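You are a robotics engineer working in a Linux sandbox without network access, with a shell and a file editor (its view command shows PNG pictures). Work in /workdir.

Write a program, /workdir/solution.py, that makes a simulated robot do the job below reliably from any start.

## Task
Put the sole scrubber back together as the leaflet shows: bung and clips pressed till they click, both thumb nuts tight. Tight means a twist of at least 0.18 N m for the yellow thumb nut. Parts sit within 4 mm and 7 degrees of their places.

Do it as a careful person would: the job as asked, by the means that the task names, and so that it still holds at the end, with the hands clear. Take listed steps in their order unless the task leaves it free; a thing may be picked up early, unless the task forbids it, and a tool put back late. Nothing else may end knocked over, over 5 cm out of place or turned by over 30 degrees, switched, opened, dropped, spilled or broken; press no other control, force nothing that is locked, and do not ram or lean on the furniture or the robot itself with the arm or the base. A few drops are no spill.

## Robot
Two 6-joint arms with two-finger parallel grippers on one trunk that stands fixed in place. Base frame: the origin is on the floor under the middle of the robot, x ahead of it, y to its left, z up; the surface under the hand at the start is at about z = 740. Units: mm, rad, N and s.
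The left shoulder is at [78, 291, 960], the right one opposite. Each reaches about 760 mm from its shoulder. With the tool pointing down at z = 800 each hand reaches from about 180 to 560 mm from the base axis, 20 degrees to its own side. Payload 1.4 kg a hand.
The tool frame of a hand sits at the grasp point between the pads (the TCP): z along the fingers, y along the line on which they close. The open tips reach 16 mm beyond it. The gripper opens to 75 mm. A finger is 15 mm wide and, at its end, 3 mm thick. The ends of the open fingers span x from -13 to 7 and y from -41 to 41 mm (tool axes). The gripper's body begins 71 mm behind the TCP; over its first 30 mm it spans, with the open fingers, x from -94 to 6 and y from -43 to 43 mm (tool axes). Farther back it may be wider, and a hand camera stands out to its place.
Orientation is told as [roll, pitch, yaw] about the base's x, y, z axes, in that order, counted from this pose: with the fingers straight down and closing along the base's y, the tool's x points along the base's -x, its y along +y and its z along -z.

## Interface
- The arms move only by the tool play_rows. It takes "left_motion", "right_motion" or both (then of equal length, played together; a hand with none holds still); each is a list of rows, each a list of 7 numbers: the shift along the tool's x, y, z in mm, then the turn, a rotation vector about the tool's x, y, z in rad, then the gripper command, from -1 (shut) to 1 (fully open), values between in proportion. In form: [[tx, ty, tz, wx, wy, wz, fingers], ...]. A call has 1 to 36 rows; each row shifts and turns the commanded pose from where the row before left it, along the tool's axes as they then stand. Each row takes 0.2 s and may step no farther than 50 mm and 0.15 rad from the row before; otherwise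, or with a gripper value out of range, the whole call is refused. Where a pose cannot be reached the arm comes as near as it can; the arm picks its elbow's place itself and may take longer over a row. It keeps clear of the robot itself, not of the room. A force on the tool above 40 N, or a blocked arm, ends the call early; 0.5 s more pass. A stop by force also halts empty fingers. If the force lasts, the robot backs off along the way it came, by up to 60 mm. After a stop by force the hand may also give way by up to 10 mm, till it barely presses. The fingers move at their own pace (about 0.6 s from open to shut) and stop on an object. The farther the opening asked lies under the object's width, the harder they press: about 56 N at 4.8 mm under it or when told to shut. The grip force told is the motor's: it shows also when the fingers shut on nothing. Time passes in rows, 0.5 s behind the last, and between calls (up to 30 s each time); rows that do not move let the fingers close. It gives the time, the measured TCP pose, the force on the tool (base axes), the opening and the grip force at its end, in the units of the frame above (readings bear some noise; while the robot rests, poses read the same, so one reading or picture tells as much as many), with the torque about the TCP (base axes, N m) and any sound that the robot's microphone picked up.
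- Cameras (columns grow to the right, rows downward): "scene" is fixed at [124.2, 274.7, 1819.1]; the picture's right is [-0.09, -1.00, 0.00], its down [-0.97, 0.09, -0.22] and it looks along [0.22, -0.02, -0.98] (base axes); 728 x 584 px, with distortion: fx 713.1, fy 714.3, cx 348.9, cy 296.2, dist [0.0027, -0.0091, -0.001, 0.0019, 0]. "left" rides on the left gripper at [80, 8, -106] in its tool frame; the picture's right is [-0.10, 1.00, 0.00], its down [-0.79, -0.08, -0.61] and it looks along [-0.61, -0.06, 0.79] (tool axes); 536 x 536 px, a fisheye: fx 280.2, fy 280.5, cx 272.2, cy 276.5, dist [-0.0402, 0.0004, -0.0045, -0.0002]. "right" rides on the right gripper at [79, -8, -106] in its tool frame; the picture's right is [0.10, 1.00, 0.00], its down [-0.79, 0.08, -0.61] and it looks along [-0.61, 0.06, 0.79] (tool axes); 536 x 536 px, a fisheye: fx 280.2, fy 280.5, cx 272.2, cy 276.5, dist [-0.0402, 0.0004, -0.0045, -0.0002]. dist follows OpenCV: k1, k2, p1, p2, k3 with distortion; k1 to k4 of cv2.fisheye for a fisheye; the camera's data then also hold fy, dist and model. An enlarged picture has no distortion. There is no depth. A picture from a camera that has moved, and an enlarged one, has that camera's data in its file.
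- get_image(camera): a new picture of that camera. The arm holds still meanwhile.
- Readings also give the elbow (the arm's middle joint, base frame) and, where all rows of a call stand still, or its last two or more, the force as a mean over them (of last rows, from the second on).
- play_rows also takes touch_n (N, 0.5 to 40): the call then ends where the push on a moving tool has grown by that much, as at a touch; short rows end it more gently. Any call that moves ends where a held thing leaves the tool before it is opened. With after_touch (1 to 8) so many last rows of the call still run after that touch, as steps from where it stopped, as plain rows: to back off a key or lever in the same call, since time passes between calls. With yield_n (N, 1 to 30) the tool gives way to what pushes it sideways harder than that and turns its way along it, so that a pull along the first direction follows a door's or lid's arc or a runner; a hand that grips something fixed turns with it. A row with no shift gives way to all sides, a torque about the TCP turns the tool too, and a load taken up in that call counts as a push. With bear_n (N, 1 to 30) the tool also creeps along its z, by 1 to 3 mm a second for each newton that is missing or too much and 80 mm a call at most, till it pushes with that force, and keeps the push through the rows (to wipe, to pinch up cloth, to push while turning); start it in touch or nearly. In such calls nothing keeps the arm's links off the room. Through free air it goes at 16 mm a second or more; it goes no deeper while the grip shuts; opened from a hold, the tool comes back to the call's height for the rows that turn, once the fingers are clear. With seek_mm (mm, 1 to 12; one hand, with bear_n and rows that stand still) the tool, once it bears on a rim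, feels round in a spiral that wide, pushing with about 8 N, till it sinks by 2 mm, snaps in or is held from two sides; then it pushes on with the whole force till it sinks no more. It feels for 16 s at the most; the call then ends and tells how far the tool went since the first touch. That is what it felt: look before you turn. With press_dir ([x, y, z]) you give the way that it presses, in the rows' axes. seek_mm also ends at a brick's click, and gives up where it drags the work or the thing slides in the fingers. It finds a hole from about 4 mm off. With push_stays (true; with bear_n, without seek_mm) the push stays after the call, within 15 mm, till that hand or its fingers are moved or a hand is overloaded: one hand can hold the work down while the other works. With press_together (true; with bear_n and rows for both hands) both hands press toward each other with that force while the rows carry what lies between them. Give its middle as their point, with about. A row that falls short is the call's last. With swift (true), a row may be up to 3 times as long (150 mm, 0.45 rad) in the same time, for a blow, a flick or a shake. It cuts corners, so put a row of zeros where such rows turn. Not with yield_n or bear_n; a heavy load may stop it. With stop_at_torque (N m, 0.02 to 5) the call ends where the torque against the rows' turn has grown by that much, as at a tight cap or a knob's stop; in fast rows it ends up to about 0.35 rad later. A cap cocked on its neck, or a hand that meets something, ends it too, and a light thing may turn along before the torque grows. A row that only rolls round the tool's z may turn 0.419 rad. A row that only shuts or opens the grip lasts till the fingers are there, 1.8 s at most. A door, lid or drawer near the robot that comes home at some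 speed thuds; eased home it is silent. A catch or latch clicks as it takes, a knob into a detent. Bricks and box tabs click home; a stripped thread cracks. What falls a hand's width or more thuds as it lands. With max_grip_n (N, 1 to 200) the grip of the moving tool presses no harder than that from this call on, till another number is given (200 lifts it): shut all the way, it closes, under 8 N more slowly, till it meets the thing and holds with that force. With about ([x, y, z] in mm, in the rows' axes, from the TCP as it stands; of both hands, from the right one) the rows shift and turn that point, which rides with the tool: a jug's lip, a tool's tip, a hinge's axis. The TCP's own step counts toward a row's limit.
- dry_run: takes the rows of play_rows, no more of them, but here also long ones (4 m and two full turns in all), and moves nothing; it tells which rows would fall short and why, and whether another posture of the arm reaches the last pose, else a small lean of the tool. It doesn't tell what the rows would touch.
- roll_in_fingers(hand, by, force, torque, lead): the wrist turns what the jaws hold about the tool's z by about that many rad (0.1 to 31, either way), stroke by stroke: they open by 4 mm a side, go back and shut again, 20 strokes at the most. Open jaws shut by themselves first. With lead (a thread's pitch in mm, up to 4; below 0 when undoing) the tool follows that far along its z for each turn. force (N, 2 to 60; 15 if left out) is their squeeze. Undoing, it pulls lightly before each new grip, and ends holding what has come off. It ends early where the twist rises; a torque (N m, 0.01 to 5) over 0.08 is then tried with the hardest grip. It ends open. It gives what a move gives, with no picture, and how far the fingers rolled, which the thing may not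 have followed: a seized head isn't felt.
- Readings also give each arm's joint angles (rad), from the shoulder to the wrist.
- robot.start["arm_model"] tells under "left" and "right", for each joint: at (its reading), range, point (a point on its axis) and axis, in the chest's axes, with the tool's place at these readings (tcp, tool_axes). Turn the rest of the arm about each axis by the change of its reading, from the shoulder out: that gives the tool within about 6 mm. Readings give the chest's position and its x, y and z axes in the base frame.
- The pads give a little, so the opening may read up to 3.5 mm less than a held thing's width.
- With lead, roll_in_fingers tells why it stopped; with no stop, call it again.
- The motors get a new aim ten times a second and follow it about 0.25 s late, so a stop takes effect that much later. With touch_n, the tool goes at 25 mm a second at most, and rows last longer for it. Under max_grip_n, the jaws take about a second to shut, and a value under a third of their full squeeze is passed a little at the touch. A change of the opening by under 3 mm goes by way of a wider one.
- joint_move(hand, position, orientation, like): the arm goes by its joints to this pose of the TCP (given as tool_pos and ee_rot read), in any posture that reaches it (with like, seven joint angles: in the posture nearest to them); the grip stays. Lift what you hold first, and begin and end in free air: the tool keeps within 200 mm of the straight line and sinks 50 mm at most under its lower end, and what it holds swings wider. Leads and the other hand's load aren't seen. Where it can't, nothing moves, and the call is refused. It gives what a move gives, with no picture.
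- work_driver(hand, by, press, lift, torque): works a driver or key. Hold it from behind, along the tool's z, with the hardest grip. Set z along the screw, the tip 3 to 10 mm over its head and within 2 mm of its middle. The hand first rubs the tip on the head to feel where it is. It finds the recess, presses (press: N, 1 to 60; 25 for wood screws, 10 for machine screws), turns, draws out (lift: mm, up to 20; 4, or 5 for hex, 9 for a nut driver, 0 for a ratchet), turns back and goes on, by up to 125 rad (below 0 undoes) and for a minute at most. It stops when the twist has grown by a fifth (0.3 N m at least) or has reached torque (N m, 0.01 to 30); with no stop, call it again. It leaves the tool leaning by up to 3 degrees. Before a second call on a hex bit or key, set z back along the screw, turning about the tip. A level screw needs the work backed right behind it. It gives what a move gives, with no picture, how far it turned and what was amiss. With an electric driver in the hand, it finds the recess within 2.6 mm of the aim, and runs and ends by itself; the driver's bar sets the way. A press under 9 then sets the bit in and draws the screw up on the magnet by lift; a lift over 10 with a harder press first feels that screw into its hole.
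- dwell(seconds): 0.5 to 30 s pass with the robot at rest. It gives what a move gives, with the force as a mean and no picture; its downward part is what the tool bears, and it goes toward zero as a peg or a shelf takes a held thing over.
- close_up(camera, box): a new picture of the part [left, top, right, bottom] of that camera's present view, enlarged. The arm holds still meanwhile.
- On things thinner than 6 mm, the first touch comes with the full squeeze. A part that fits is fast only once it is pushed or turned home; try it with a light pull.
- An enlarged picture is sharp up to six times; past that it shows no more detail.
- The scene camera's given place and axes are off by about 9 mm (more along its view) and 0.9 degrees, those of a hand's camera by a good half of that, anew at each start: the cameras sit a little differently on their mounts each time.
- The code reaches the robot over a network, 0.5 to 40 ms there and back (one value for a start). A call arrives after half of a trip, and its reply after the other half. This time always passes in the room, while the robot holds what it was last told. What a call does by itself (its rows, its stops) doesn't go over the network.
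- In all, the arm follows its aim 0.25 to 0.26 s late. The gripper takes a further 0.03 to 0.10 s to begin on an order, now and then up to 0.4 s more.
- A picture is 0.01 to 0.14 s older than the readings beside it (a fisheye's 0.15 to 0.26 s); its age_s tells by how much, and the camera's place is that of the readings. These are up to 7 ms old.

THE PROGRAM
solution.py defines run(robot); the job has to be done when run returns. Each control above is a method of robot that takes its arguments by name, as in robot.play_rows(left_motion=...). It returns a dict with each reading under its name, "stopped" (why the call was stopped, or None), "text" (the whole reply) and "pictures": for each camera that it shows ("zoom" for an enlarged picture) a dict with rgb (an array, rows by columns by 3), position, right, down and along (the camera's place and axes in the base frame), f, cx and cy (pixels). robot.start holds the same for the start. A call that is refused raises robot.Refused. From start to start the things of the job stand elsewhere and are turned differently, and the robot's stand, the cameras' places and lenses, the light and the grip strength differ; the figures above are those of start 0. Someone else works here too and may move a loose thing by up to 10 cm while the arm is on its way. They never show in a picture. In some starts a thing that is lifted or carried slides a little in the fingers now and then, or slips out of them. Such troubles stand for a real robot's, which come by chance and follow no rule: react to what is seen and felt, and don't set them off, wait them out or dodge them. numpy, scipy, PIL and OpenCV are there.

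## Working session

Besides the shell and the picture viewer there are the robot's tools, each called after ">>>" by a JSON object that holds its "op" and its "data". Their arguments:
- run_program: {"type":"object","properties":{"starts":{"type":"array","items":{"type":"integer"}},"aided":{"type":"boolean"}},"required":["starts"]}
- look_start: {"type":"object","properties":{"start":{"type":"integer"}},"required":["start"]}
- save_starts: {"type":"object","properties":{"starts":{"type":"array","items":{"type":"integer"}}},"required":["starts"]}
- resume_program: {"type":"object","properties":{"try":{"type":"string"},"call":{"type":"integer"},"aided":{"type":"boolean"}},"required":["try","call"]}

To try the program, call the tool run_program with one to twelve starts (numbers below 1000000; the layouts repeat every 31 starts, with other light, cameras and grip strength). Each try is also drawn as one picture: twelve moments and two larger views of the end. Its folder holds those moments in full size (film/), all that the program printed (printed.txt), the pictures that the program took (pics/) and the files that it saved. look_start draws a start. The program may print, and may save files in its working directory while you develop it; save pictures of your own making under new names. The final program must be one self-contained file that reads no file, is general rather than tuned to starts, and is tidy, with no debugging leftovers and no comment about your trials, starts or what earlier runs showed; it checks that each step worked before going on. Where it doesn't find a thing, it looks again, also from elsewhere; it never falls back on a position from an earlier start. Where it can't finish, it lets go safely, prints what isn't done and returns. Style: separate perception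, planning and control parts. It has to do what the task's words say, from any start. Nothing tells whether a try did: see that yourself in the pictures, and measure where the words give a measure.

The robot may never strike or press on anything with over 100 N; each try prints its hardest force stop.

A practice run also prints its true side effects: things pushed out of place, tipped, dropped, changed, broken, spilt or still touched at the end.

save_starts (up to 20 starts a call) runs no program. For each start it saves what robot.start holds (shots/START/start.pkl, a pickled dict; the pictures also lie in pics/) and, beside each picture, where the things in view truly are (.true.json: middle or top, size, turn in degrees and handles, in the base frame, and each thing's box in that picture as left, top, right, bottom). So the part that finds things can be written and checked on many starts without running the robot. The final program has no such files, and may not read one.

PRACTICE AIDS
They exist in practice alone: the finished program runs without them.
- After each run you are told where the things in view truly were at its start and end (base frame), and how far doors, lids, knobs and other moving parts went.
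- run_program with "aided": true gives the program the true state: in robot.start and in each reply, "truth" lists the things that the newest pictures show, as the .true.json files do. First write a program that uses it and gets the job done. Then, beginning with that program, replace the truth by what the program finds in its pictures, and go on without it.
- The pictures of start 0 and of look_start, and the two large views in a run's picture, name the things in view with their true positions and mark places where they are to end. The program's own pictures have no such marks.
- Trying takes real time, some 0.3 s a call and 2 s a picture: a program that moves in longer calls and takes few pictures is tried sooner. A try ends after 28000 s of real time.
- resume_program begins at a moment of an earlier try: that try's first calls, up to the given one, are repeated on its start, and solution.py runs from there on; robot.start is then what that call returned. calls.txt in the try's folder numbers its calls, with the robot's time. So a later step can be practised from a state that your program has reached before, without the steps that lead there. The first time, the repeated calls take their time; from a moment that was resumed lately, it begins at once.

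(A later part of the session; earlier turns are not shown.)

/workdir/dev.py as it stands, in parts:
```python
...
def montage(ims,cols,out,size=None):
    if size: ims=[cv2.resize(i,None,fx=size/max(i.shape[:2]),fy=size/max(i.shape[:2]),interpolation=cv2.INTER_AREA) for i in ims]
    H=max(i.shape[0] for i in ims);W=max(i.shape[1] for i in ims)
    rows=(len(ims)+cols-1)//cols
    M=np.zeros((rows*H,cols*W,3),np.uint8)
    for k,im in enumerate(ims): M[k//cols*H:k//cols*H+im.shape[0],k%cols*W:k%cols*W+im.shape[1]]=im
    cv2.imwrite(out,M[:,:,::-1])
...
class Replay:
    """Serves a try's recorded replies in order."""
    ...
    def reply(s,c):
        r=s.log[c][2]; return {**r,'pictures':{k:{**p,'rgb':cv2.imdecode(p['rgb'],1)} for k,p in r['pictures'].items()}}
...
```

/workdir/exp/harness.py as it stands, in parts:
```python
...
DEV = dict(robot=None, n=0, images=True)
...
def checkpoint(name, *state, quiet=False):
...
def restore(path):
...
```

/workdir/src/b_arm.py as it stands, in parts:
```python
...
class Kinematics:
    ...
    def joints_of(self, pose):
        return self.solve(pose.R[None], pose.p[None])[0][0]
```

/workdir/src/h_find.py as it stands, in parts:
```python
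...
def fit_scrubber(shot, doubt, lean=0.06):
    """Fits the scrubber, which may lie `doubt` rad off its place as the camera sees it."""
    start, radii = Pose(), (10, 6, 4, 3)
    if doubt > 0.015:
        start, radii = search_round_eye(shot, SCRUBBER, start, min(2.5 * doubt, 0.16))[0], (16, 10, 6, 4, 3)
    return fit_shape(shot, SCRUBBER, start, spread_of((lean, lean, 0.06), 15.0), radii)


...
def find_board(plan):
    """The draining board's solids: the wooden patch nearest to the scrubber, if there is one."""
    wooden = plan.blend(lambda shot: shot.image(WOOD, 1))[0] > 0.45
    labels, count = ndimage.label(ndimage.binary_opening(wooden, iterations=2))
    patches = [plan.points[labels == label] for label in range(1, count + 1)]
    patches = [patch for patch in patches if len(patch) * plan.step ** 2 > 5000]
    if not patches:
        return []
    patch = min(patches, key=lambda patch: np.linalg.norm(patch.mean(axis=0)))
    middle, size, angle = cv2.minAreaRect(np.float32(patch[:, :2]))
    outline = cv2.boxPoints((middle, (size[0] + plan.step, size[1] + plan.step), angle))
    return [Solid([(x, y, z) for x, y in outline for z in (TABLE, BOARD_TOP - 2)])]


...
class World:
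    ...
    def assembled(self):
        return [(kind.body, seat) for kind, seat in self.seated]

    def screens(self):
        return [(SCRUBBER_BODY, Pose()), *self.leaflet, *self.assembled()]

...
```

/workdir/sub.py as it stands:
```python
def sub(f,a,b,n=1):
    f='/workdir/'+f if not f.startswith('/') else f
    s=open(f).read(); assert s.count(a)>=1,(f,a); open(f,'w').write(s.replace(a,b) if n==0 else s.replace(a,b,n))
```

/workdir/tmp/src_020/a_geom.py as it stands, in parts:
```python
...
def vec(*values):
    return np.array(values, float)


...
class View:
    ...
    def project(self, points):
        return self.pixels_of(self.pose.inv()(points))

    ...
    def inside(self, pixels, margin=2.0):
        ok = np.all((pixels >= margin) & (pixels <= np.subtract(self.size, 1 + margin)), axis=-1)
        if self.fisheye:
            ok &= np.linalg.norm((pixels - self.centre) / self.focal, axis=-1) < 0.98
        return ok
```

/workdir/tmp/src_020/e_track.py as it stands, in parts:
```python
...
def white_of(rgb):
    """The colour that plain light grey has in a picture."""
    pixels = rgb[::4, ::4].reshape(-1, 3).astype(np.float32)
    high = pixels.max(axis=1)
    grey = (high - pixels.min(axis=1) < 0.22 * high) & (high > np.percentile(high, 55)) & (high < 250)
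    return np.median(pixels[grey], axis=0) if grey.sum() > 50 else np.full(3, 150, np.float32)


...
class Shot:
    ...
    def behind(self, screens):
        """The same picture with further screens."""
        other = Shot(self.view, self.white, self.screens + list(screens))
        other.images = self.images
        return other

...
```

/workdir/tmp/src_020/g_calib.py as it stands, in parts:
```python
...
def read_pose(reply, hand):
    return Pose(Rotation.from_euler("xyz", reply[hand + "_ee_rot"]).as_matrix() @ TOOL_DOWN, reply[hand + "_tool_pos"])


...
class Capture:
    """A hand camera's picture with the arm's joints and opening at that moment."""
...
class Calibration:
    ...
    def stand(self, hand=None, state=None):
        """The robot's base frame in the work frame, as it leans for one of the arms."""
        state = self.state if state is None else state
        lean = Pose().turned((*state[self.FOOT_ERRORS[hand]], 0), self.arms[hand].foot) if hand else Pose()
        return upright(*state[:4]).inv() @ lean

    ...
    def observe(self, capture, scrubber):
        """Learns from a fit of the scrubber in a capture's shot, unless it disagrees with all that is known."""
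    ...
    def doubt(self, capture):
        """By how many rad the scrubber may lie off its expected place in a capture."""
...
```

```bash
cd /workdir; cat exp/harness.py; cat t86.py t74.py; cat dev.py
```

```text
# ---- development harness ----
import pickle, time, traceback, os, copy
np.set_printoptions(precision=2, suppress=True, linewidth=200)
T0 = time.time()
DEV = dict(robot=None, n=0, images=True)


def note(*a):
    r = DEV["robot"]
    with open("notes.txt", "a") as f:
        print(f"[{r.calls if r else 0:4d} {time.time() - T0:4.0f}s]", *a, file=f)


def _dot(im, p, col, r=14):
    if np.abs(p).max() < 5000:
        cv2.circle(im, tuple(map(int, np.round(p * 16))), r, col, -1, cv2.LINE_AA, 4)


def save_overlay(name, shot, edges=(), wires=()):
    if not DEV["images"]:
        return
    im = shot.view.rgb.copy()
    for solids, pose in wires:
        eye = pose.inv()(shot.eye)
        P = np.vstack([s.outline(eye, 3 / shot.scale(pose(solids[0].middle)))[0] for s in solids])
        ok = cast(solids, eye, unit(P - eye))[0] > np.linalg.norm(P - eye, axis=1) - 1.0
        for p in shot.view.project(pose(P[ok])):
            _dot(im, p, (255, 0, 255), 8)
    for shape, pose in edges:
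        e = shape.match(shot, pose, 3.5)
        for p, w, x, rr in zip(shot.view.project(pose(e.points)), e.weights, e.expected, e.misfit(pose)):
            _dot(im, p, (0, 255, 0) if w > .3 * x and abs(rr) < 1.4 else (255, 0, 0))
    os.makedirs("dbg", exist_ok=True)
    DEV["n"] += 1
    cv2.imwrite(f"dbg/{DEV['robot'].calls:03d}_{DEV['n']:03d}_{name}.jpg", im[:, :, ::-1])


def show_scrubber(station, capture, shot, fit, used):
    note("  base", capture.hand, "share %.2f amount %d" % (fit.share, fit.amount), used, np.degrees(fit.pose.twist[:3]), fit.pose.p,
         "chi %.1f" % station.calibration.last[1] if used else "")
    save_overlay("base", shot, [(SCRUBBER, fit.pose)])


def show_part(name, shot, kind, fit, guess, wires=()):
    d = (guess.inv() @ fit.pose).twist
    note("  " + name, kind.name, "share %.2f amount %d" % (fit.share, fit.amount), np.degrees(guess.R @ d[:3]), guess.R @ d[3:])
    save_overlay(name, shot, [(kind.shape, fit.pose)], wires)
    keep_shot(name, shot, kind=kind, fit=fit.pose, guess=guess, tool=shot.screens[0][1])


def state(st, arm, held, turned, tag):
    part = arm.tool @ held.grip
    note("   ", tag, "off", part.p - turned.p, "rot", np.degrees(rotvec_of(part.R @ turned.R.T)), "F", arm.reply[arm.hand + "_force"], "M", arm.reply[arm.hand + "_moment"], "open", arm.opening, "short", np.degrees(arm.aim - arm.joints), arm.sounds)


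def true_of(word):
    return [{k: t[k] for k in t if k in ("centre", "yaw", "tilt", "foot_top_z", "size")} for t in DEV.get("truth", []) if word in t["name"]]


def show_world(st, shots, kinds=STEPS):
    for k in kinds:
        note(k.name, *[f"{t.middle[:2].round()} yaw {math.degrees(t.pose.yaw):.0f} lean {math.degrees(t.pose.lean):.0f} s {t.score:.2f};" for t in st.world.candidates(k)])
    save_overlay("world", shots[0], wires=st.world.bodies() + ([(st.world.board, Pose())] if st.world.board else []) + st.world.leaflet[:1])


class Recorder:
    """Counts calls and keeps the replies without their pixels."""

    def __init__(self, robot, calls=0):
        self.robot, self.calls, self.log = robot, calls, []
        self.start, self.Refused = robot.start, robot.Refused

    def __getattr__(self, name):
        def call(**kw):
            if name == "dry_run":
                self.calls += 1
                reply = self.robot.dry_run(**kw)
                self.log.append((self.calls, name, {}, {**reply, "pictures": {}}))
                "short" in reply["text"] and note("SHORT", reply["text"][:260])
                return reply
            self.calls += 1
            try:
                began = time.time()
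                reply = getattr(self.robot, name)(**kw)
                reply["real_s"] = time.time() - began
            except self.Refused as e:
                note("REFUSED", name, e)
                raise
            light = {k: v for k, v in reply.items() if k != "pictures"}
            light["pictures"] = {c: {**p, "rgb": cv2.imencode(".png", p["rgb"], [cv2.IMWRITE_PNG_COMPRESSION, 1])[1]} for c, p in reply.get("pictures", {}).items()}
            self.log.append((self.calls, name, kw, light))
            if reply.get("stopped"):
                note("STOPPED", reply["stopped"])
            if reply.get("truth"):
                DEV["truth"] = reply["truth"]
            extra = [l for l in reply["text"].split("\n") if "out of reach" in l or not l.startswith(("left", "right", "time_s", "chest", "stops so", "truth"))]
            if extra and name not in ("get_image", "close_up"):
                note("TEXT", extra, {k: v for k, v in reply.items() if not k.startswith(("left", "right", "time_s", "chest", "text", "pictures", "stopped", "truth", "real_s"))})
            return reply
        return call

    def save(self):
        pickle.dump(dict(start=self.start, log=self.log), open("log.pkl", "wb"))


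def _shared():
    names = {"robot": DEV["robot"]}
    for i, k in enumerate(STEPS):
        names[f"kind{i}"] = k
        names.update({f"seat{i}_{j}": s for j, s in enumerate(k.seats)})
        names.update({f"hold{i}_{j}": s for j, s in enumerate(k.holds)})
    names.update({n: v for n, v in globals().items() if isinstance(v, (type, Solid))})
    return names


def checkpoint(name, *state, quiet=False):
    ids = {id(v): n for n, v in _shared().items()}

    class P(pickle.Pickler):
        def persistent_id(self, obj):
            return ids.get(id(obj))

        def reducer_override(self, obj):
            if id(type(obj)) in ids and not isinstance(obj, type) and type(obj).__module__ == Pose.__module__:
                return object.__new__, (type(obj),), obj.__dict__
            return NotImplemented
    os.makedirs("ck", exist_ok=True)
    P(open(f"ck/{DEV['robot'].calls:03d}_{name}.pkl", "wb")).dump(state)
    quiet or note("CHECKPOINT", name)


def restore(path):
    names = _shared()

    class U(pickle.Unpickler):
        def persistent_load(self, n):
            return names.get(n)
    return U(open(path, "rb")).load()


def harnessed(body, calls=0):
    def run(robot):
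        DEV["robot"] = robot = Recorder(robot, calls)
        try:
            body(robot)
        except Exception:
            note(traceback.format_exc())
            print(traceback.format_exc()[-600:])
        finally:
            robot.save()
            note("end")
    return run


def keep_shot(name, shot, **more):
    """Saves a placed shot for offline work."""
    view = copy.copy(shot.view)
    view.rgb = cv2.imencode(".png", view.rgb, [cv2.IMWRITE_PNG_COMPRESSION, 1])[1]
    checkpoint("shot_" + name, Shot(view, shot.white, shot.screens), more, quiet=True)


BASES = [(452, 192), (376, 47), (358, 447), (484, 36), (396, 56), (472, 200), (480, 316), (505, 177), (468, -20), (412, 64), (524, 84), (476, 4), (404, 192), (456, 312), (520, 44), (448, -308), (400, 324), (532, -92), (532, 28), (472, -112), (376, 156), (408, 140), (468, -108), (477, -36), (460, 96), (504, 60), (464, -336), (444, 216), (524, 152), (432, 108), (416, -48)]


def layout_of(st):
    return int(np.argmin(np.linalg.norm(np.array(BASES) - st.calibration.state[:2], axis=1)))


def tell_truth(st, kind):
    S = st.calibration.stand()
    for t in DEV.get("truth", []):
        if t["name"].split()[-2:] == kind.name.split()[-2:] or kind is SIEVE and "sieve" in t["name"]:
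            note("    TRUE", S(vec(*t["centre"])), "yaw %.0f" % (t["yaw"] + math.degrees(S.yaw)), "tilt", t["tilt"], t["foot_top_z"], {k: v for k, v in t.items() if k not in ("name", "centre", "yaw", "tilt", "foot_top_z", "size", "box", "boxes")})


def log_stroke(st, arm, tool, tag):
    S = st.calibration.stand()
    near = [t for t in DEV.get("truth", []) if "nut" in t["name"] and np.linalg.norm(S(vec(*t["centre"]))[:2] - tool(PAD)[:2]) < 15]
    note("  ", tag, (near[0]["yaw"], near[0]["centre"][2]) if near else "", "lag %.1f" % np.degrees(rotvec_of(arm.tool.R @ tool.R.T))[2], "off", (arm.tool(PAD) - tool(PAD)).round(1),
         "F", vec(*arm.reply[arm.hand + "_force"]).round(), "Mz", arm.twist, "open", arm.opening, "grip", arm.reply[arm.hand + "_grasp_force"], "fr", np.degrees(arm.friction), arm.sounds[-2:])
"""fit_any_rest against the truth."""
from t74 import *
import re
cache={}
def truth_at(run,call,kind,pose):
    if run not in cache:
        cache.clear(); D=pickle.load(open(f'{run}/log.pkl','rb')); cache[run]=[(c,r['truth']) for c,n,kw,r in D['log'] if r.get('truth')]
    ck=sorted(glob.glob(f'{run}/ck/*_step.pkl'))[0]; S=restore(ck)[0].calibration.stand()
    ts=[t for c,T in cache[run] if call-2<=c<=call for t in T if t['name'].split()[-2:]==kind.name.split()[-2:]]
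    if not ts: return None
    t=min(ts,key=lambda t:np.linalg.norm(S(vec(*t['centre']))-pose(kind.middle))); return t['tilt'],S(vec(*t['centre'])),t['foot_top_z'][0]-812
for n,(f,shot,m) in enumerate(shots(sys.argv[2] if len(sys.argv)>2 else 'runs/0[12][09]_*/ck/*_shot_rest.pkl')):
    if n%2!=int(sys.argv[1]): continue
    kind=m['kind']
    if len(kind.rests)==1: continue
    run=f.split('/ck/')[0]; call=int(f.split('/')[-1].split('_')[0]); T=truth_at(run,call,kind,m['fit'])
    low=m['guess'](kind.corners)[:,2].min(); level=min((TABLE,BOARD_TOP,0,-52,-33),key=lambda l:abs(l-(T[2] if T else low)))
    t0=time.time(); fit=fit_any_rest(shot,kind,m['guess'],m['guess'],level); lean=math.degrees(fit.pose.lean)
    bad=not T or abs(lean-T[0])>15
    print('BAD' if bad else 'odd' if lean>20 else 'ok ',f[5:8],f[14:17],call,kind.name.split()[-1],'lean %.0f'%lean,T and (T[0],(fit.pose(kind.middle)-T[1]).round(1)),DEV['merits'],'%.1fs'%(time.time()-t0),flush=True)
"""All rest hypotheses on the saved close-ups of loose parts."""
from dev import *
import time
DEV['robot']=None
def shots(pattern):
    for f in sorted(glob.glob(pattern)):
        shot,more=restore(f); shot.view.rgb=cv2.imdecode(shot.view.rgb,1); yield f,shot,more
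if __name__=='__main__':
  out=[]
  for n,(f,shot,m) in enumerate(shots('runs/0[12][09]_*/ck/*_shot_rest.pkl')):
    if n%2!=int(sys.argv[1]): continue
    kind=m['kind']
    if len(kind.rests)==1: continue
    low=m['guess'](kind.corners)[:,2].min(); level=low
    t0=time.time(); row=[]
    for rest in kind.rests:
        pose,score=match_rest(shot,kind,rest,m['fit'](kind.middle),level,8)
        fit=fit_resting(shot,kind,pose)
        like=search([shot],kind.shape,[fit.pose],np.zeros((1,3)),1500)[1]
        row.append((score,fit.share,fit.amount,like,math.degrees(kind.gap(pose,fit.pose)[1]),fit.pose(kind.corners)[:,2].min()-level))
    out.append((f,kind.name,round(math.degrees(m['fit'].lean)),row,time.time()-t0))
  pickle.dump(out,open(f'tmp/rests{sys.argv[1]}.pkl','wb'))
import sys,json,glob,pickle,os
sys.path.insert(0,'/workdir/src')
for f in sorted(glob.glob('/workdir/src/[a-x]_*.py')): exec(compile(open(f).read(),f,'exec'))
exec(compile(open('/workdir/src/z_main.py').read(),'/workdir/src/z_main.py','exec'))
np.set_printoptions(precision=2,suppress=True,linewidth=170)
def loadpic(f):
    d=json.load(open(f[:-4]+'.json')); d['rgb']=cv2.imread(f)[:,:,::-1]; return d
def loadview(f): return View(loadpic(f))
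def loadstart(s): return pickle.load(open(f'/workdir/shots/{s}/start.pkl','rb'))
def truth(s):
    seen={}
    for f in glob.glob(f'/workdir/shots/{s%31}/pics/*.true.json'):
        for t in json.load(open(f))['things']: seen[(t['name'],tuple(t['centre']))]=t
    return list(seen.values())
def montage(ims,cols,out,size=None):
    if size: ims=[cv2.resize(i,None,fx=size/max(i.shape[:2]),fy=size/max(i.shape[:2]),interpolation=cv2.INTER_AREA) for i in ims]
    H=max(i.shape[0] for i in ims);W=max(i.shape[1] for i in ims)
    rows=(len(ims)+cols-1)//cols
    M=np.zeros((rows*H,cols*W,3),np.uint8)
    for k,im in enumerate(ims): M[k//cols*H:k//cols*H+im.shape[0],k%cols*W:k%cols*W+im.shape[1]]=im
    cv2.imwrite(out,M[:,:,::-1])
exec(compile(open('/workdir/exp/harness.py').read(),'/workdir/exp/harness.py','exec'))
class Replay:
    """Serves a try's recorded replies in order."""
    class Refused(Exception): pass
    def __init__(s,run,calls=0):
        D=pickle.load(open(f'/workdir/runs/{run}/log.pkl','rb')); s.start=D['start']; s.log={c:(n,kw,r) for c,n,kw,r in D['log']}; s.calls=calls; DEV['robot']=s
    def reply(s,c):
        r=s.log[c][2]; return {**r,'pictures':{k:{**p,'rgb':cv2.imdecode(p['rgb'],1)} for k,p in r['pictures'].items()}}
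    def __getattr__(s,name):
        def call(**kw):
            s.calls+=1; assert s.log[s.calls][0]==name,(s.calls,name,s.log[s.calls][0]); return s.reply(s.calls)
        return call
```

```bash
cd /workdir; for s in 157 173 184 180 183; do echo == $s; grep -an "bottle" runs/022_start$s/notes.txt | cut -c1-170 | head -40; done 2>&1 | head -120
```

```text
== 157
39:[  40  140s] soap bottle [ 302. -110.] yaw 0 lean 0 s 0.81;
324:[ 503 1330s] PLAN soap bottle [ 301.9  -109.93  -29.5 ] cost 0.0 ('left', 15, 54.0) [113.05 -51.55   0.  ]
327:[ 506 1340s] study soap bottle 0.85 [1.77 0.   0.  ]
328:[ 507 1344s]   rest soap bottle share 0.79 amount 241 [ 0.19 -1.03  1.47] [-0.85  0.58  2.7 ]
333:[ 527 1373s] DROPPED soap bottle [ 249.35 -144.01   45.64]
334:[ 527 1373s] search soap bottle [ 240. -142.  -68.] 37
337:[ 530 1383s] soap bottle
338:[ 530 1383s] search soap bottle [-140. -222.  -68.] 6
341:[ 533 1397s] soap bottle
344:[ 536 1406s] search soap bottle [380. -82. -68.] 23
347:[ 539 1418s] soap bottle [ 230. -122.] yaw 0 lean 0 s 0.65;
348:[ 539 1418s] search soap bottle [-260.   58.  -68.] 16
351:[ 542 1428s] soap bottle [ 230. -122.] yaw 0 lean 0 s 0.65;
352:[ 542 1428s] search soap bottle [180.  98. -68.] 7
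355:[ 545 1439s] soap bottle
356:[ 545 1439s] search soap bottle [340. 158. -68.] 19
359:[ 548 1448s] soap bottle
360:[ 548 1448s] search soap bottle [-500.   58.  -68.] 27
363:[ 551 1463s] soap bottle
364:[ 551 1463s] search soap bottle [-180. -222.  -68.] 11
367:[ 554 1475s] soap bottle
368:[ 554 1475s] search soap bottle [-520. -222.  -68.] 7
371:[ 557 1487s] soap bottle
372:[ 557 1487s] search soap bottle [-120.   98.  -68.] 1
375:[ 560 1499s] soap bottle
376:[ 560 1499s] search soap bottle [ 60. 138. -68.] 22
379:[ 563 1508s] soap bottle
380:[ 563 1508s] search soap bottle [-520.  158.  -68.] 8
383:[ 566 1523s] soap bottle [  96. -110.] yaw 0 lean 0 s 0.70;
384:[ 566 1524s] PLAN soap bottle [  96.   -109.93  -29.5 ] cost 0.3 ('left', 15, 42.5) [113.05 -51.55   0.  ]
387:[ 569 1534s] study soap bottle 0.0 [-15.94   8.85   0.  ]
388:[ 569 1535s] PLAN soap bottle [ 159.6 -130.2  -29.5] cost 0.0 ('left', 15, 54.0) [113.05 -51.55   0.  ]
391:[ 572 1541s] study soap bottle 0.72 [5.31 5.31 0.  ]
392:[ 573 1547s]   rest soap bottle share 0.11 amount 34 [ 0.01 -0.01  0.28] [-2.21 -1.2  -0.51]
393:[ 573 1548s] search soap bottle [ 160. -182.  -68.] 29
396:[ 576 1557s] soap bottle [ 164. -124.] yaw 0 lean 0 s 0.72;
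397:[ 576 1557s] search soap bottle [200. -82. -68.] 10
400:[ 579 1564s] soap bottle
403:[ 582 1573s] search soap bottle [-140. -222.  -68.] 6
406:[ 585 1582s] soap bottle
== 173
39:[  39  144s] soap bottle [300.  14.] yaw 0 lean 0 s 0.82;
302:[ 527 1328s] PLAN soap bottle [299.93  13.73 -29.5 ] cost 0.0 ('right', 15, 54.0) [113.05 -51.55   0.  ]
305:[ 530 1335s] study soap bottle 0.81 [-1.77  0.    0.  ]
306:[ 531 1338s]   rest soap bottle share 0.80 amount 244 [ 0.99  0.48 -1.85] [ 0.08  3.19 -0.52]
310:[ 543 1359s] DROPPED soap bottle [259.58 -66.8   20.35]
311:[ 543 1359s] search soap bottle [260. -62. -68.] 37
314:[ 546 1369s] soap bottle [260. -34.] yaw -90 lean 90 s 0.68;
315:[ 546 1369s] search soap bottle [260.  18. -68.] 10
318:[ 549 1381s] soap bottle [260. -10.] yaw 90 lean 90 s 0.67;
321:[ 552 1394s] search soap bottle [-260.   78.  -68.] 13
324:[ 555 1408s] soap bottle [260. -10.] yaw 90 lean 90 s 0.67;
325:[ 555 1408s] search soap bottle [260. 178. -68.] 12
329:[ 560 1427s] soap bottle [260. -12.] yaw 90 lean 90 s 0.68;
330:[ 560 1427s] search soap bottle [-100. -202.  -68.] 1
333:[ 563 1437s] soap bottle [260. -12.] yaw 90 lean 90 s 0.68;
334:[ 563 1437s] search soap bottle [-80. 178. -68.] 2
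337:[ 566 1445s] soap bottle [260. -12.] yaw 90 lean 90 s 0.68;
338:[ 566 1445s] search soap bottle [260.  18. -68.] 5
341:[ 569 1458s] soap bottle
342:[ 569 1458s] search soap bottle [-300. -222.  -68.] 20
346:[ 574 1470s] soap bottle
347:[ 574 1470s] search soap bottle [-420.   98.  -68.] 2
350:[ 577 1477s] soap bottle
351:[ 577 1477s] search soap bottle [ 20. -62. -29.] 3
354:[ 580 1486s] soap bottle
355:[ 580 1486s] search soap bottle [400. 138. -68.] 21
359:[ 585 1498s] soap bottle
360:[ 585 1498s] search soap bottle [60. 78.  4.] 1
363:[ 588 1512s] soap bottle [256. -14.] yaw 75 lean 90 s 0.68;
364:[ 588 1571s] PLAN soap bottle [255.93 -14.4  -54.93] cost 5.3 ('right', 'askew', 54) [  80.05 -131.95  -54.93]
367:[ 591 1585s] study soap bottle 0.15 [-7.08  8.85 25.43]
368:[ 591 1588s] search soap bottle [300.  -2. -68.] 29
371:[ 594 1597s] soap bottle [260. -12.] yaw 90 lean 90 s 0.65;
372:[ 594 1597s] search soap bottle [ 260. -122.  -68.] 23
375:[ 597 1604s] soap bottle [260. -34.] yaw -90 lean 90 s 0.74;
376:[ 597 1604s] PLAN soap bottle [260.   -33.73 -54.93] cost 0.9 ('right', -37, 54.0) [113.05 -51.55   0.  ]
379:[ 600 1611s] study soap bottle 0.07 [ 0.    0.   25.43]
380:[ 600 1612s] search soap bottle [260. -42. -68.] 37
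383:[ 603 1620s] soap bottle [260. -34.] yaw -90 lean 90 s 0.72;
384:[ 603 1620s] search soap bottle [320.  78. -68.] 24
== 184
39:[  39  139s] soap bottle [294. -34.] yaw 0 lean 0 s 0.78;
518:[ 903 2249s] PLAN soap bottle [294.1 -34.  -29.5] cost 0.0 ('right', 15, 54.0) [113.05 -51.55   0.  ]
522:[ 908 2259s] study soap bottle 0.82 [0. 0. 0.]
523:[ 909 2261s]   rest soap bottle share 0.74 amount 223 [ 0.76  0.1  -0.81] [-0.13  1.4   1.08]
527:[ 923 2285s] DROPPED soap bottle [356.93  36.81  -5.24]
528:[ 923 2285s] search soap bottle [360.  38. -68.] 37
531:[ 926 2294s] soap bottle [350.  40.] yaw 0 lean 0 s 0.66;
532:[ 926 2294s] search soap bottle [400. 158. -68.] 15
535:[ 929 2304s] soap bottle [350.  40.] yaw 0 lean 0 s 0.66;
538:[ 933 2315s] search soap bottle [340.  38. -68.] 2
541:[ 936 2324s] soap bottle
542:[ 936 2324s] search soap bottle [-340.   38.  -59.] 17
546:[ 941 2336s] soap bottle
547:[ 941 2336s] search soap bottle [-100. -122.  -68.] 1
550:[ 944 2343s] soap bottle
551:[ 944 2343s] search soap bottle [ 40. 138. -68.] 34
554:[ 947 2351s] soap bottle [266.  82.] yaw 0 lean 0 s 0.66;
555:[ 947 2351s] search soap bottle [-520.  118.  -68.] 14
558:[ 952 2363s] soap bottle [266.  82.] yaw 0 lean 0 s 0.66;
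559:[ 952 2363s] search soap bottle [ 160. -222.  -68.] 16
562:[ 957 2377s] soap bottle [266.  82.] yaw 0 lean 0 s 0.66; [308.  18.] yaw 0 lean 0 s 0.66; [344.  60.] yaw -140 lean 90 s 0.62;
563:[ 957 2377s] search soap bottle [ 40. -42. -29.] 4
566:[ 960 2384s] soap bottle [266.  82.] yaw 0 lean 0 s 0.66; [278.  12.] yaw 0 lean 0 s 0.63; [344.  60.] yaw -140 lean 90 s 0.62;
567:[ 960 2384s] search soap bottle [-520. -142.  -68.] 1
570:[ 963 2392s] soap bottle [266.  82.] yaw 0 lean 0 s 0.66; [278.  12.] yaw 0 lean 0 s 0.63; [344.  60.] yaw -140 lean 90 s 0.62;
571:[ 963 2392s] search soap bottle [80. 18.  4.] 5
574:[ 966 2404s] soap bottle [286.  68.] yaw 0 lean 0 s 0.82; [278.  12.] yaw 0 lean 0 s 0.63; [344.  60.] yaw -140 lean 90 s 0.62;
575:[ 966 2404s] PLAN soap bottle [285.5   67.57 -29.5 ] cost 0.0 ('right', 15, 54.0) [113.05 -51.55   0.  ]
579:[ 971 2415s] study soap bottle 0.16 [21.25  8.85  0.  ]
580:[ 971 2416s] search soap bottle [280.  78. -68.] 35
583:[ 974 2423s] soap bottle [326.  44.] yaw 0 lean 0 s 0.67;
584:[ 974 2423s] search soap bottle [360.  98. -68.] 13
587:[ 977 2429s] soap bottle [350.  42.] yaw 0 lean 0 s 0.66;
590:[ 980 2434s] search soap bottle [280. 198. -68.] 10
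593:[ 985 2446s] soap bottle
594:[ 985 2446s] search soap bottle [-340.   38.  -59.] 17
598:[ 992 2460s] soap bottle
```

```bash
cd /workdir; cat src/g_calib.py | sed -n 1,133p; for s in 180 183; do grep -an "DROPPED soap" runs/022_start$s/notes.txt; done
```

```text
# =============================================================================
# Perception: where the hands and cameras truly are
# =============================================================================


def read_pose(reply, hand):
    return Pose(Rotation.from_euler("xyz", reply[hand + "_ee_rot"]).as_matrix() @ TOOL_DOWN, reply[hand + "_tool_pos"])


@dataclass
class Capture:
    """A hand camera's picture with the arm's joints and opening at that moment."""
    hand: str
    joints: np.ndarray
    opening: float
    picture: dict
    white: np.ndarray


def wrist_sag(joints):
    """How far the wrist's joints give under the gripper's weight."""
    sag = np.zeros_like(joints)
    sag[..., 3] = 0.0165 * np.sin(joints[..., 1:4].sum(axis=-1))
    sag[..., 4] = 0.0107 * np.cos(joints[..., 4])
    return sag


class Calibration:
    """A Kalman filter for the scrubber's place (x, y, z, yaw) and for each arm's joint, foot and camera errors."""

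    JOINT_ERRORS = {"left": slice(4, 10), "right": slice(18, 24)}
    FOOT_ERRORS = {"left": slice(10, 12), "right": slice(24, 26)}
    CAMERA_ERRORS = {"left": slice(12, 18), "right": slice(26, 32)}
    CAMERA_SPREAD = spread_of(0.009, 7.0)
    STEPS = np.eye(32) * 1e-4

    def __init__(self, start):
        self.arms = {hand: Kinematics(start, hand) for hand in HANDS}
        self.mounts = {hand: read_pose(start, hand).inv() @ View(start["pictures"][hand]).pose for hand in HANDS}
        self.state = np.zeros(32)
        self.state[2] = TABLE_HEIGHT - TABLE
        self.covariance = np.diag(np.square([50, 50, 4, 0.1] + ([0.03] * 6 + [0.014] * 2 + [0] * 6) * 2))
        for hand in HANDS:
            self.covariance[self.CAMERA_ERRORS[hand], self.CAMERA_ERRORS[hand]] = self.CAMERA_SPREAD

    def stand(self, hand=None, state=None):
        """The robot's base frame in the work frame, as it leans for one of the arms."""
        state = self.state if state is None else state
        lean = Pose().turned((*state[self.FOOT_ERRORS[hand]], 0), self.arms[hand].foot) if hand else Pose()
        return upright(*state[:4]).inv() @ lean

    def tool(self, hand, joints, state=None):
        errors = (self.state if state is None else state)[self.JOINT_ERRORS[hand]] + wrist_sag(joints)
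        return self.stand(hand, state) @ self.arms[hand].tool_at(joints + errors)

    def camera(self, hand, joints, state=None):
        error = (self.state if state is None else state)[self.CAMERA_ERRORS[hand]]
        return self.tool(hand, joints, state) @ Pose().nudged(error).inv() @ self.mounts[hand]

    def solve(self, hand, tools):
        """The joint readings that truly give these tool poses, and the slack in mm that is left at each."""
        stand, arm = self.stand(hand).inv(), self.arms[hand]
        joints, reach = arm.solve(stand.R @ np.array([tool.R for tool in tools]), stand([tool.p for tool in tools]))
        joints = joints - self.state[self.JOINT_ERRORS[hand]]
        joints = joints - wrist_sag(joints)
        return joints, np.minimum(reach, arm.room(joints))

    def shot(self, capture):
        view = View(capture.picture)
        view.pose = self.camera(capture.hand, capture.joints)
        return Shot(view, capture.white, [(gripper_solids(capture.opening), self.tool(capture.hand, capture.joints)),
                                          (TRUNK, self.stand())])

    def moved(self, hand, travel):
        """The joints' errors change a little with the way that they travel."""
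        errors = self.JOINT_ERRORS[hand]
        self.covariance[errors, errors] += np.diag(np.minimum(travel / 0.5, 1) * 0.0035 ** 2)

    def set_camera(self, hand, fingers):
        """Takes the camera's error from a fit of the fingers in the tool's frame."""
        errors = self.CAMERA_ERRORS[hand]
        self.state[errors] = fingers.pose.twist
        self.covariance[errors, errors] = fingers.covariance + spread_of(0.002, 0.5)

    def set_scrubber(self, pose):
        """Moves the work frame to a first guess of the scrubber's pose."""
        placed = self.stand().inv() @ pose
        self.state[[0, 1, 3]] = *placed.p[:2], placed.yaw

    def observe(self, capture, scrubber):
        """Learns from a fit of the scrubber in a capture's shot, unless it disagrees with all that is known."""
        in_camera = self.camera(capture.hand, capture.joints).inv() @ scrubber.pose

        def misfit(state):
            return (self.camera(capture.hand, capture.joints, state) @ in_camera).twist

        noise, state = scrubber.covariance + spread_of(0.0012, 0.2), self.state
        for _ in range(3):
            error = misfit(state)
            slopes = np.stack([(misfit(state + step) - error) / 1e-4 for step in self.STEPS], 1)
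            error += slopes @ (self.state - state)
            doubt = np.linalg.inv(slopes @ self.covariance @ slopes.T + noise)
            gain = self.covariance @ slopes.T @ doubt
            state = self.state - gain @ error
        self.last = misfit(self.state), error @ doubt @ error  #DEV
        if error @ doubt @ error > 80:
            return False
        self.state, self.covariance = state, self.covariance - gain @ slopes @ self.covariance
        self.covariance = (self.covariance + self.covariance.T) / 2
        return True

    def doubt(self, capture):
        """By how many rad the scrubber may lie off its expected place in a capture."""
        camera = self.camera(capture.hand, capture.joints)
        slopes = np.stack([(camera @ self.camera(capture.hand, capture.joints, self.state + step).inv()).twist / 1e-4
                           for step in self.STEPS], 1)
        spread = np.diag(slopes @ self.covariance @ slopes.T)
        return math.sqrt(spread[:3].sum() / 4 + spread[3:].sum() / (camera.p @ camera.p))


def fit_fingers(calibration, captures):
    """Fits the open fingers in the tool's frame, on what stays dark through several captures."""
    view = View(captures[0].picture)
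    view.pose = calibration.mounts[captures[0].hand]
    light = np.max([capture.picture["rgb"] / capture.white for capture in captures], axis=0)
    view.rgb = np.clip(light * 200, 0, 255).astype(np.uint8)
    shot = Shot(view, np.full(3, 200, np.float32))
    fingers = Shape(DARK, finger_solids(WIDE_OPEN) + palm_solids(WIDE_OPEN)[:3])
    shifts = grid(both_ways(9, 1.5), both_ways(9, 1.5), both_ways(18, 2)) @ view.pose.R.T
    start, _ = search([shot], fingers, [Pose()], shifts, 1500)
    return fit_shape(shot, fingers, Pose(), Calibration.CAMERA_SPREAD, (8, 6, 4, 3, 3), start)
367:[ 612 1676s] DROPPED soap bottle [258.4  -68.47  23.85]
279:[ 506 1098s] DROPPED soap bottle [318.5  -73.65  -2.21]
```

```bash
cd /workdir; cat > t89.py <<'E'
"""Dataset of wide shots of the lying bottle -> tmp/lying.pkl"""
from dev import *
out=[]
for s,drop in ((157,527),(173,543),(184,923),(180,612),(183,506)):
    run=f'022_start{s}'; R=Replay(run)
    ck=[f for f in sorted(glob.glob(f'runs/{run}/ck/*_step.pkl'),key=lambda f:int(f.split('/')[-1].split('_')[0]))][-1]
    job=restore(ck)[0]; cal=job.calibration; S=cal.stand(); n=0
    for c,(name,kw,r) in sorted(R.log.items()):
        if c<=drop or name!='get_image' or kw['camera']=='scene': continue
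        hand=kw['camera']; rep=R.reply(c); pic=rep['pictures'][hand]
        T=[t for t in rep.get('truth',[]) if 'bottle' in t['name']]
        if not T: continue
        t=T[0]
        if t['tilt']<60 or t['centre'][2]>770: continue
        cap=Capture(hand,cal.arms[hand].joints_of(read_pose(rep,hand)),rep[hand+'_opening'],pic,white_of(pic['rgb']))
        DEV['images']=False
        shot=cal.shot(cap); fit=fit_scrubber(shot.behind(job.world.assembled()),cal.doubt(cap))
        if fit.share>0.6 and fit.amount>40: cal.observe(cap,fit)
        shot=cal.shot(cap).behind(job.world.screens()); mid=S(vec(*t['centre']))
        px=shot.view.project(mid)
        if not shot.view.inside(px,30): continue
        view=copy.copy(shot.view)
        out.append(dict(s=s,c=c,view=view,white=shot.white,screens=shot.screens,mid=mid,yaw=t['yaw']+math.degrees(S.yaw),tilt=t['tilt'],size=t['size'],board=job.world.board,leaflet=job.world.leaflet)); n+=1
    print(s,n,out[-1]['mid'],out[-1]['yaw'],out[-1]['tilt'],out[-1]['size'])
DEV['robot'].calls=0
checkpoint('lying',out,quiet=True); os.rename('ck/000_lying.pkl','tmp/lying.pkl')
ims=[]
for d in out:
    x,y=d['view'].project(d['mid']).astype(int); im=cv2.copyMakeBorder(d['view'].rgb,80,80,80,80,0)[y:y+160,x:x+160].copy()
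    cv2.putText(im,f"{d['s']} {d['c']}",(2,12),0,0.4,(255,0,0)); ims.append(im)
montage(ims[:70],10,'tmp/o.jpg')
E
python3 t89.py
```

```text
Traceback (most recent call last):
  File "/workdir/t89.py", line 7, in <module>
    job=restore(ck)[0]; cal=job.calibration; S=cal.stand(); n=0
        ~~~~~~~^^^^
  File "/workdir/exp/harness.py", line 140, in restore
    return U(open(path, "rb")).load()
           ~~~~~~~~~~~~~~~~~~~~~~~~^^
TypeError: object.__new__(X): X is not a type object (NoneType)
```

View /workdir/tmp/o.jpg

```text
The path /workdir/tmp/o.jpg does not exist. Please provide a valid path.
```

```bash
cd /workdir; grep -n "^class" exp/m10.py; echo 'class Dropper(Job): pass' >> dev.py; python3 t89.py
```

```text
3:class Dropper(Job):Traceback (most recent call last):
  File "/workdir/t89.py", line 15, in <module>
    cap=Capture(hand,cal.arms[hand].joints_of(read_pose(rep,hand)),rep[hand+'_opening'],pic,white_of(pic['rgb']))
                                              ~~~~~~~~~^^^^^^^^^^
  File "/workdir/src/g_calib.py", line 9, in read_pose
    return Pose(Rotation.from_euler("xyz", reply[hand + "_ee_rot"]).as_matrix() @ TOOL_DOWN, reply[hand + "_tool_pos"])
                                           ~~~~~^^^^^^^^^^^^^^^^^^
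KeyError: 'left_ee_rot'
```

View /workdir/tmp/o.jpg

```text
The path /workdir/tmp/o.jpg does not exist. Please provide a valid path.
```

```bash
cd /workdir; PYTHONPATH=. python3 - <<'E'
from sub import sub
sub('t89.py',"        if c<=drop or","        if 'left_ee_rot' in r: last=r\n        if c<=drop or")
sub('t89.py',"read_pose(rep,hand)),rep[hand+'_opening']","read_pose(last,hand)),last[hand+'_opening']")
E
python3 t89.py
```

```text
157 113 [ 191.76 -110.33  -54.08] -117.56160490189663 90 [34.0, 34.0, 85.0]
173 22 [266.93  -8.96 -55.07] -0.6095315935982768 90 [34.0, 34.0, 85.0]
184 111 [328.24  81.27 -55.44] 210.222683353515 90 [34.0, 34.0, 85.0]
180 29 [  54.71 -158.55  -54.32] 120.06806002314724 90 [34.0, 34.0, 85.0]
183 59 [ 145.89 -159.94  -54.03] -45.632907707882694 90 [34.0, 34.0, 85.0]
```

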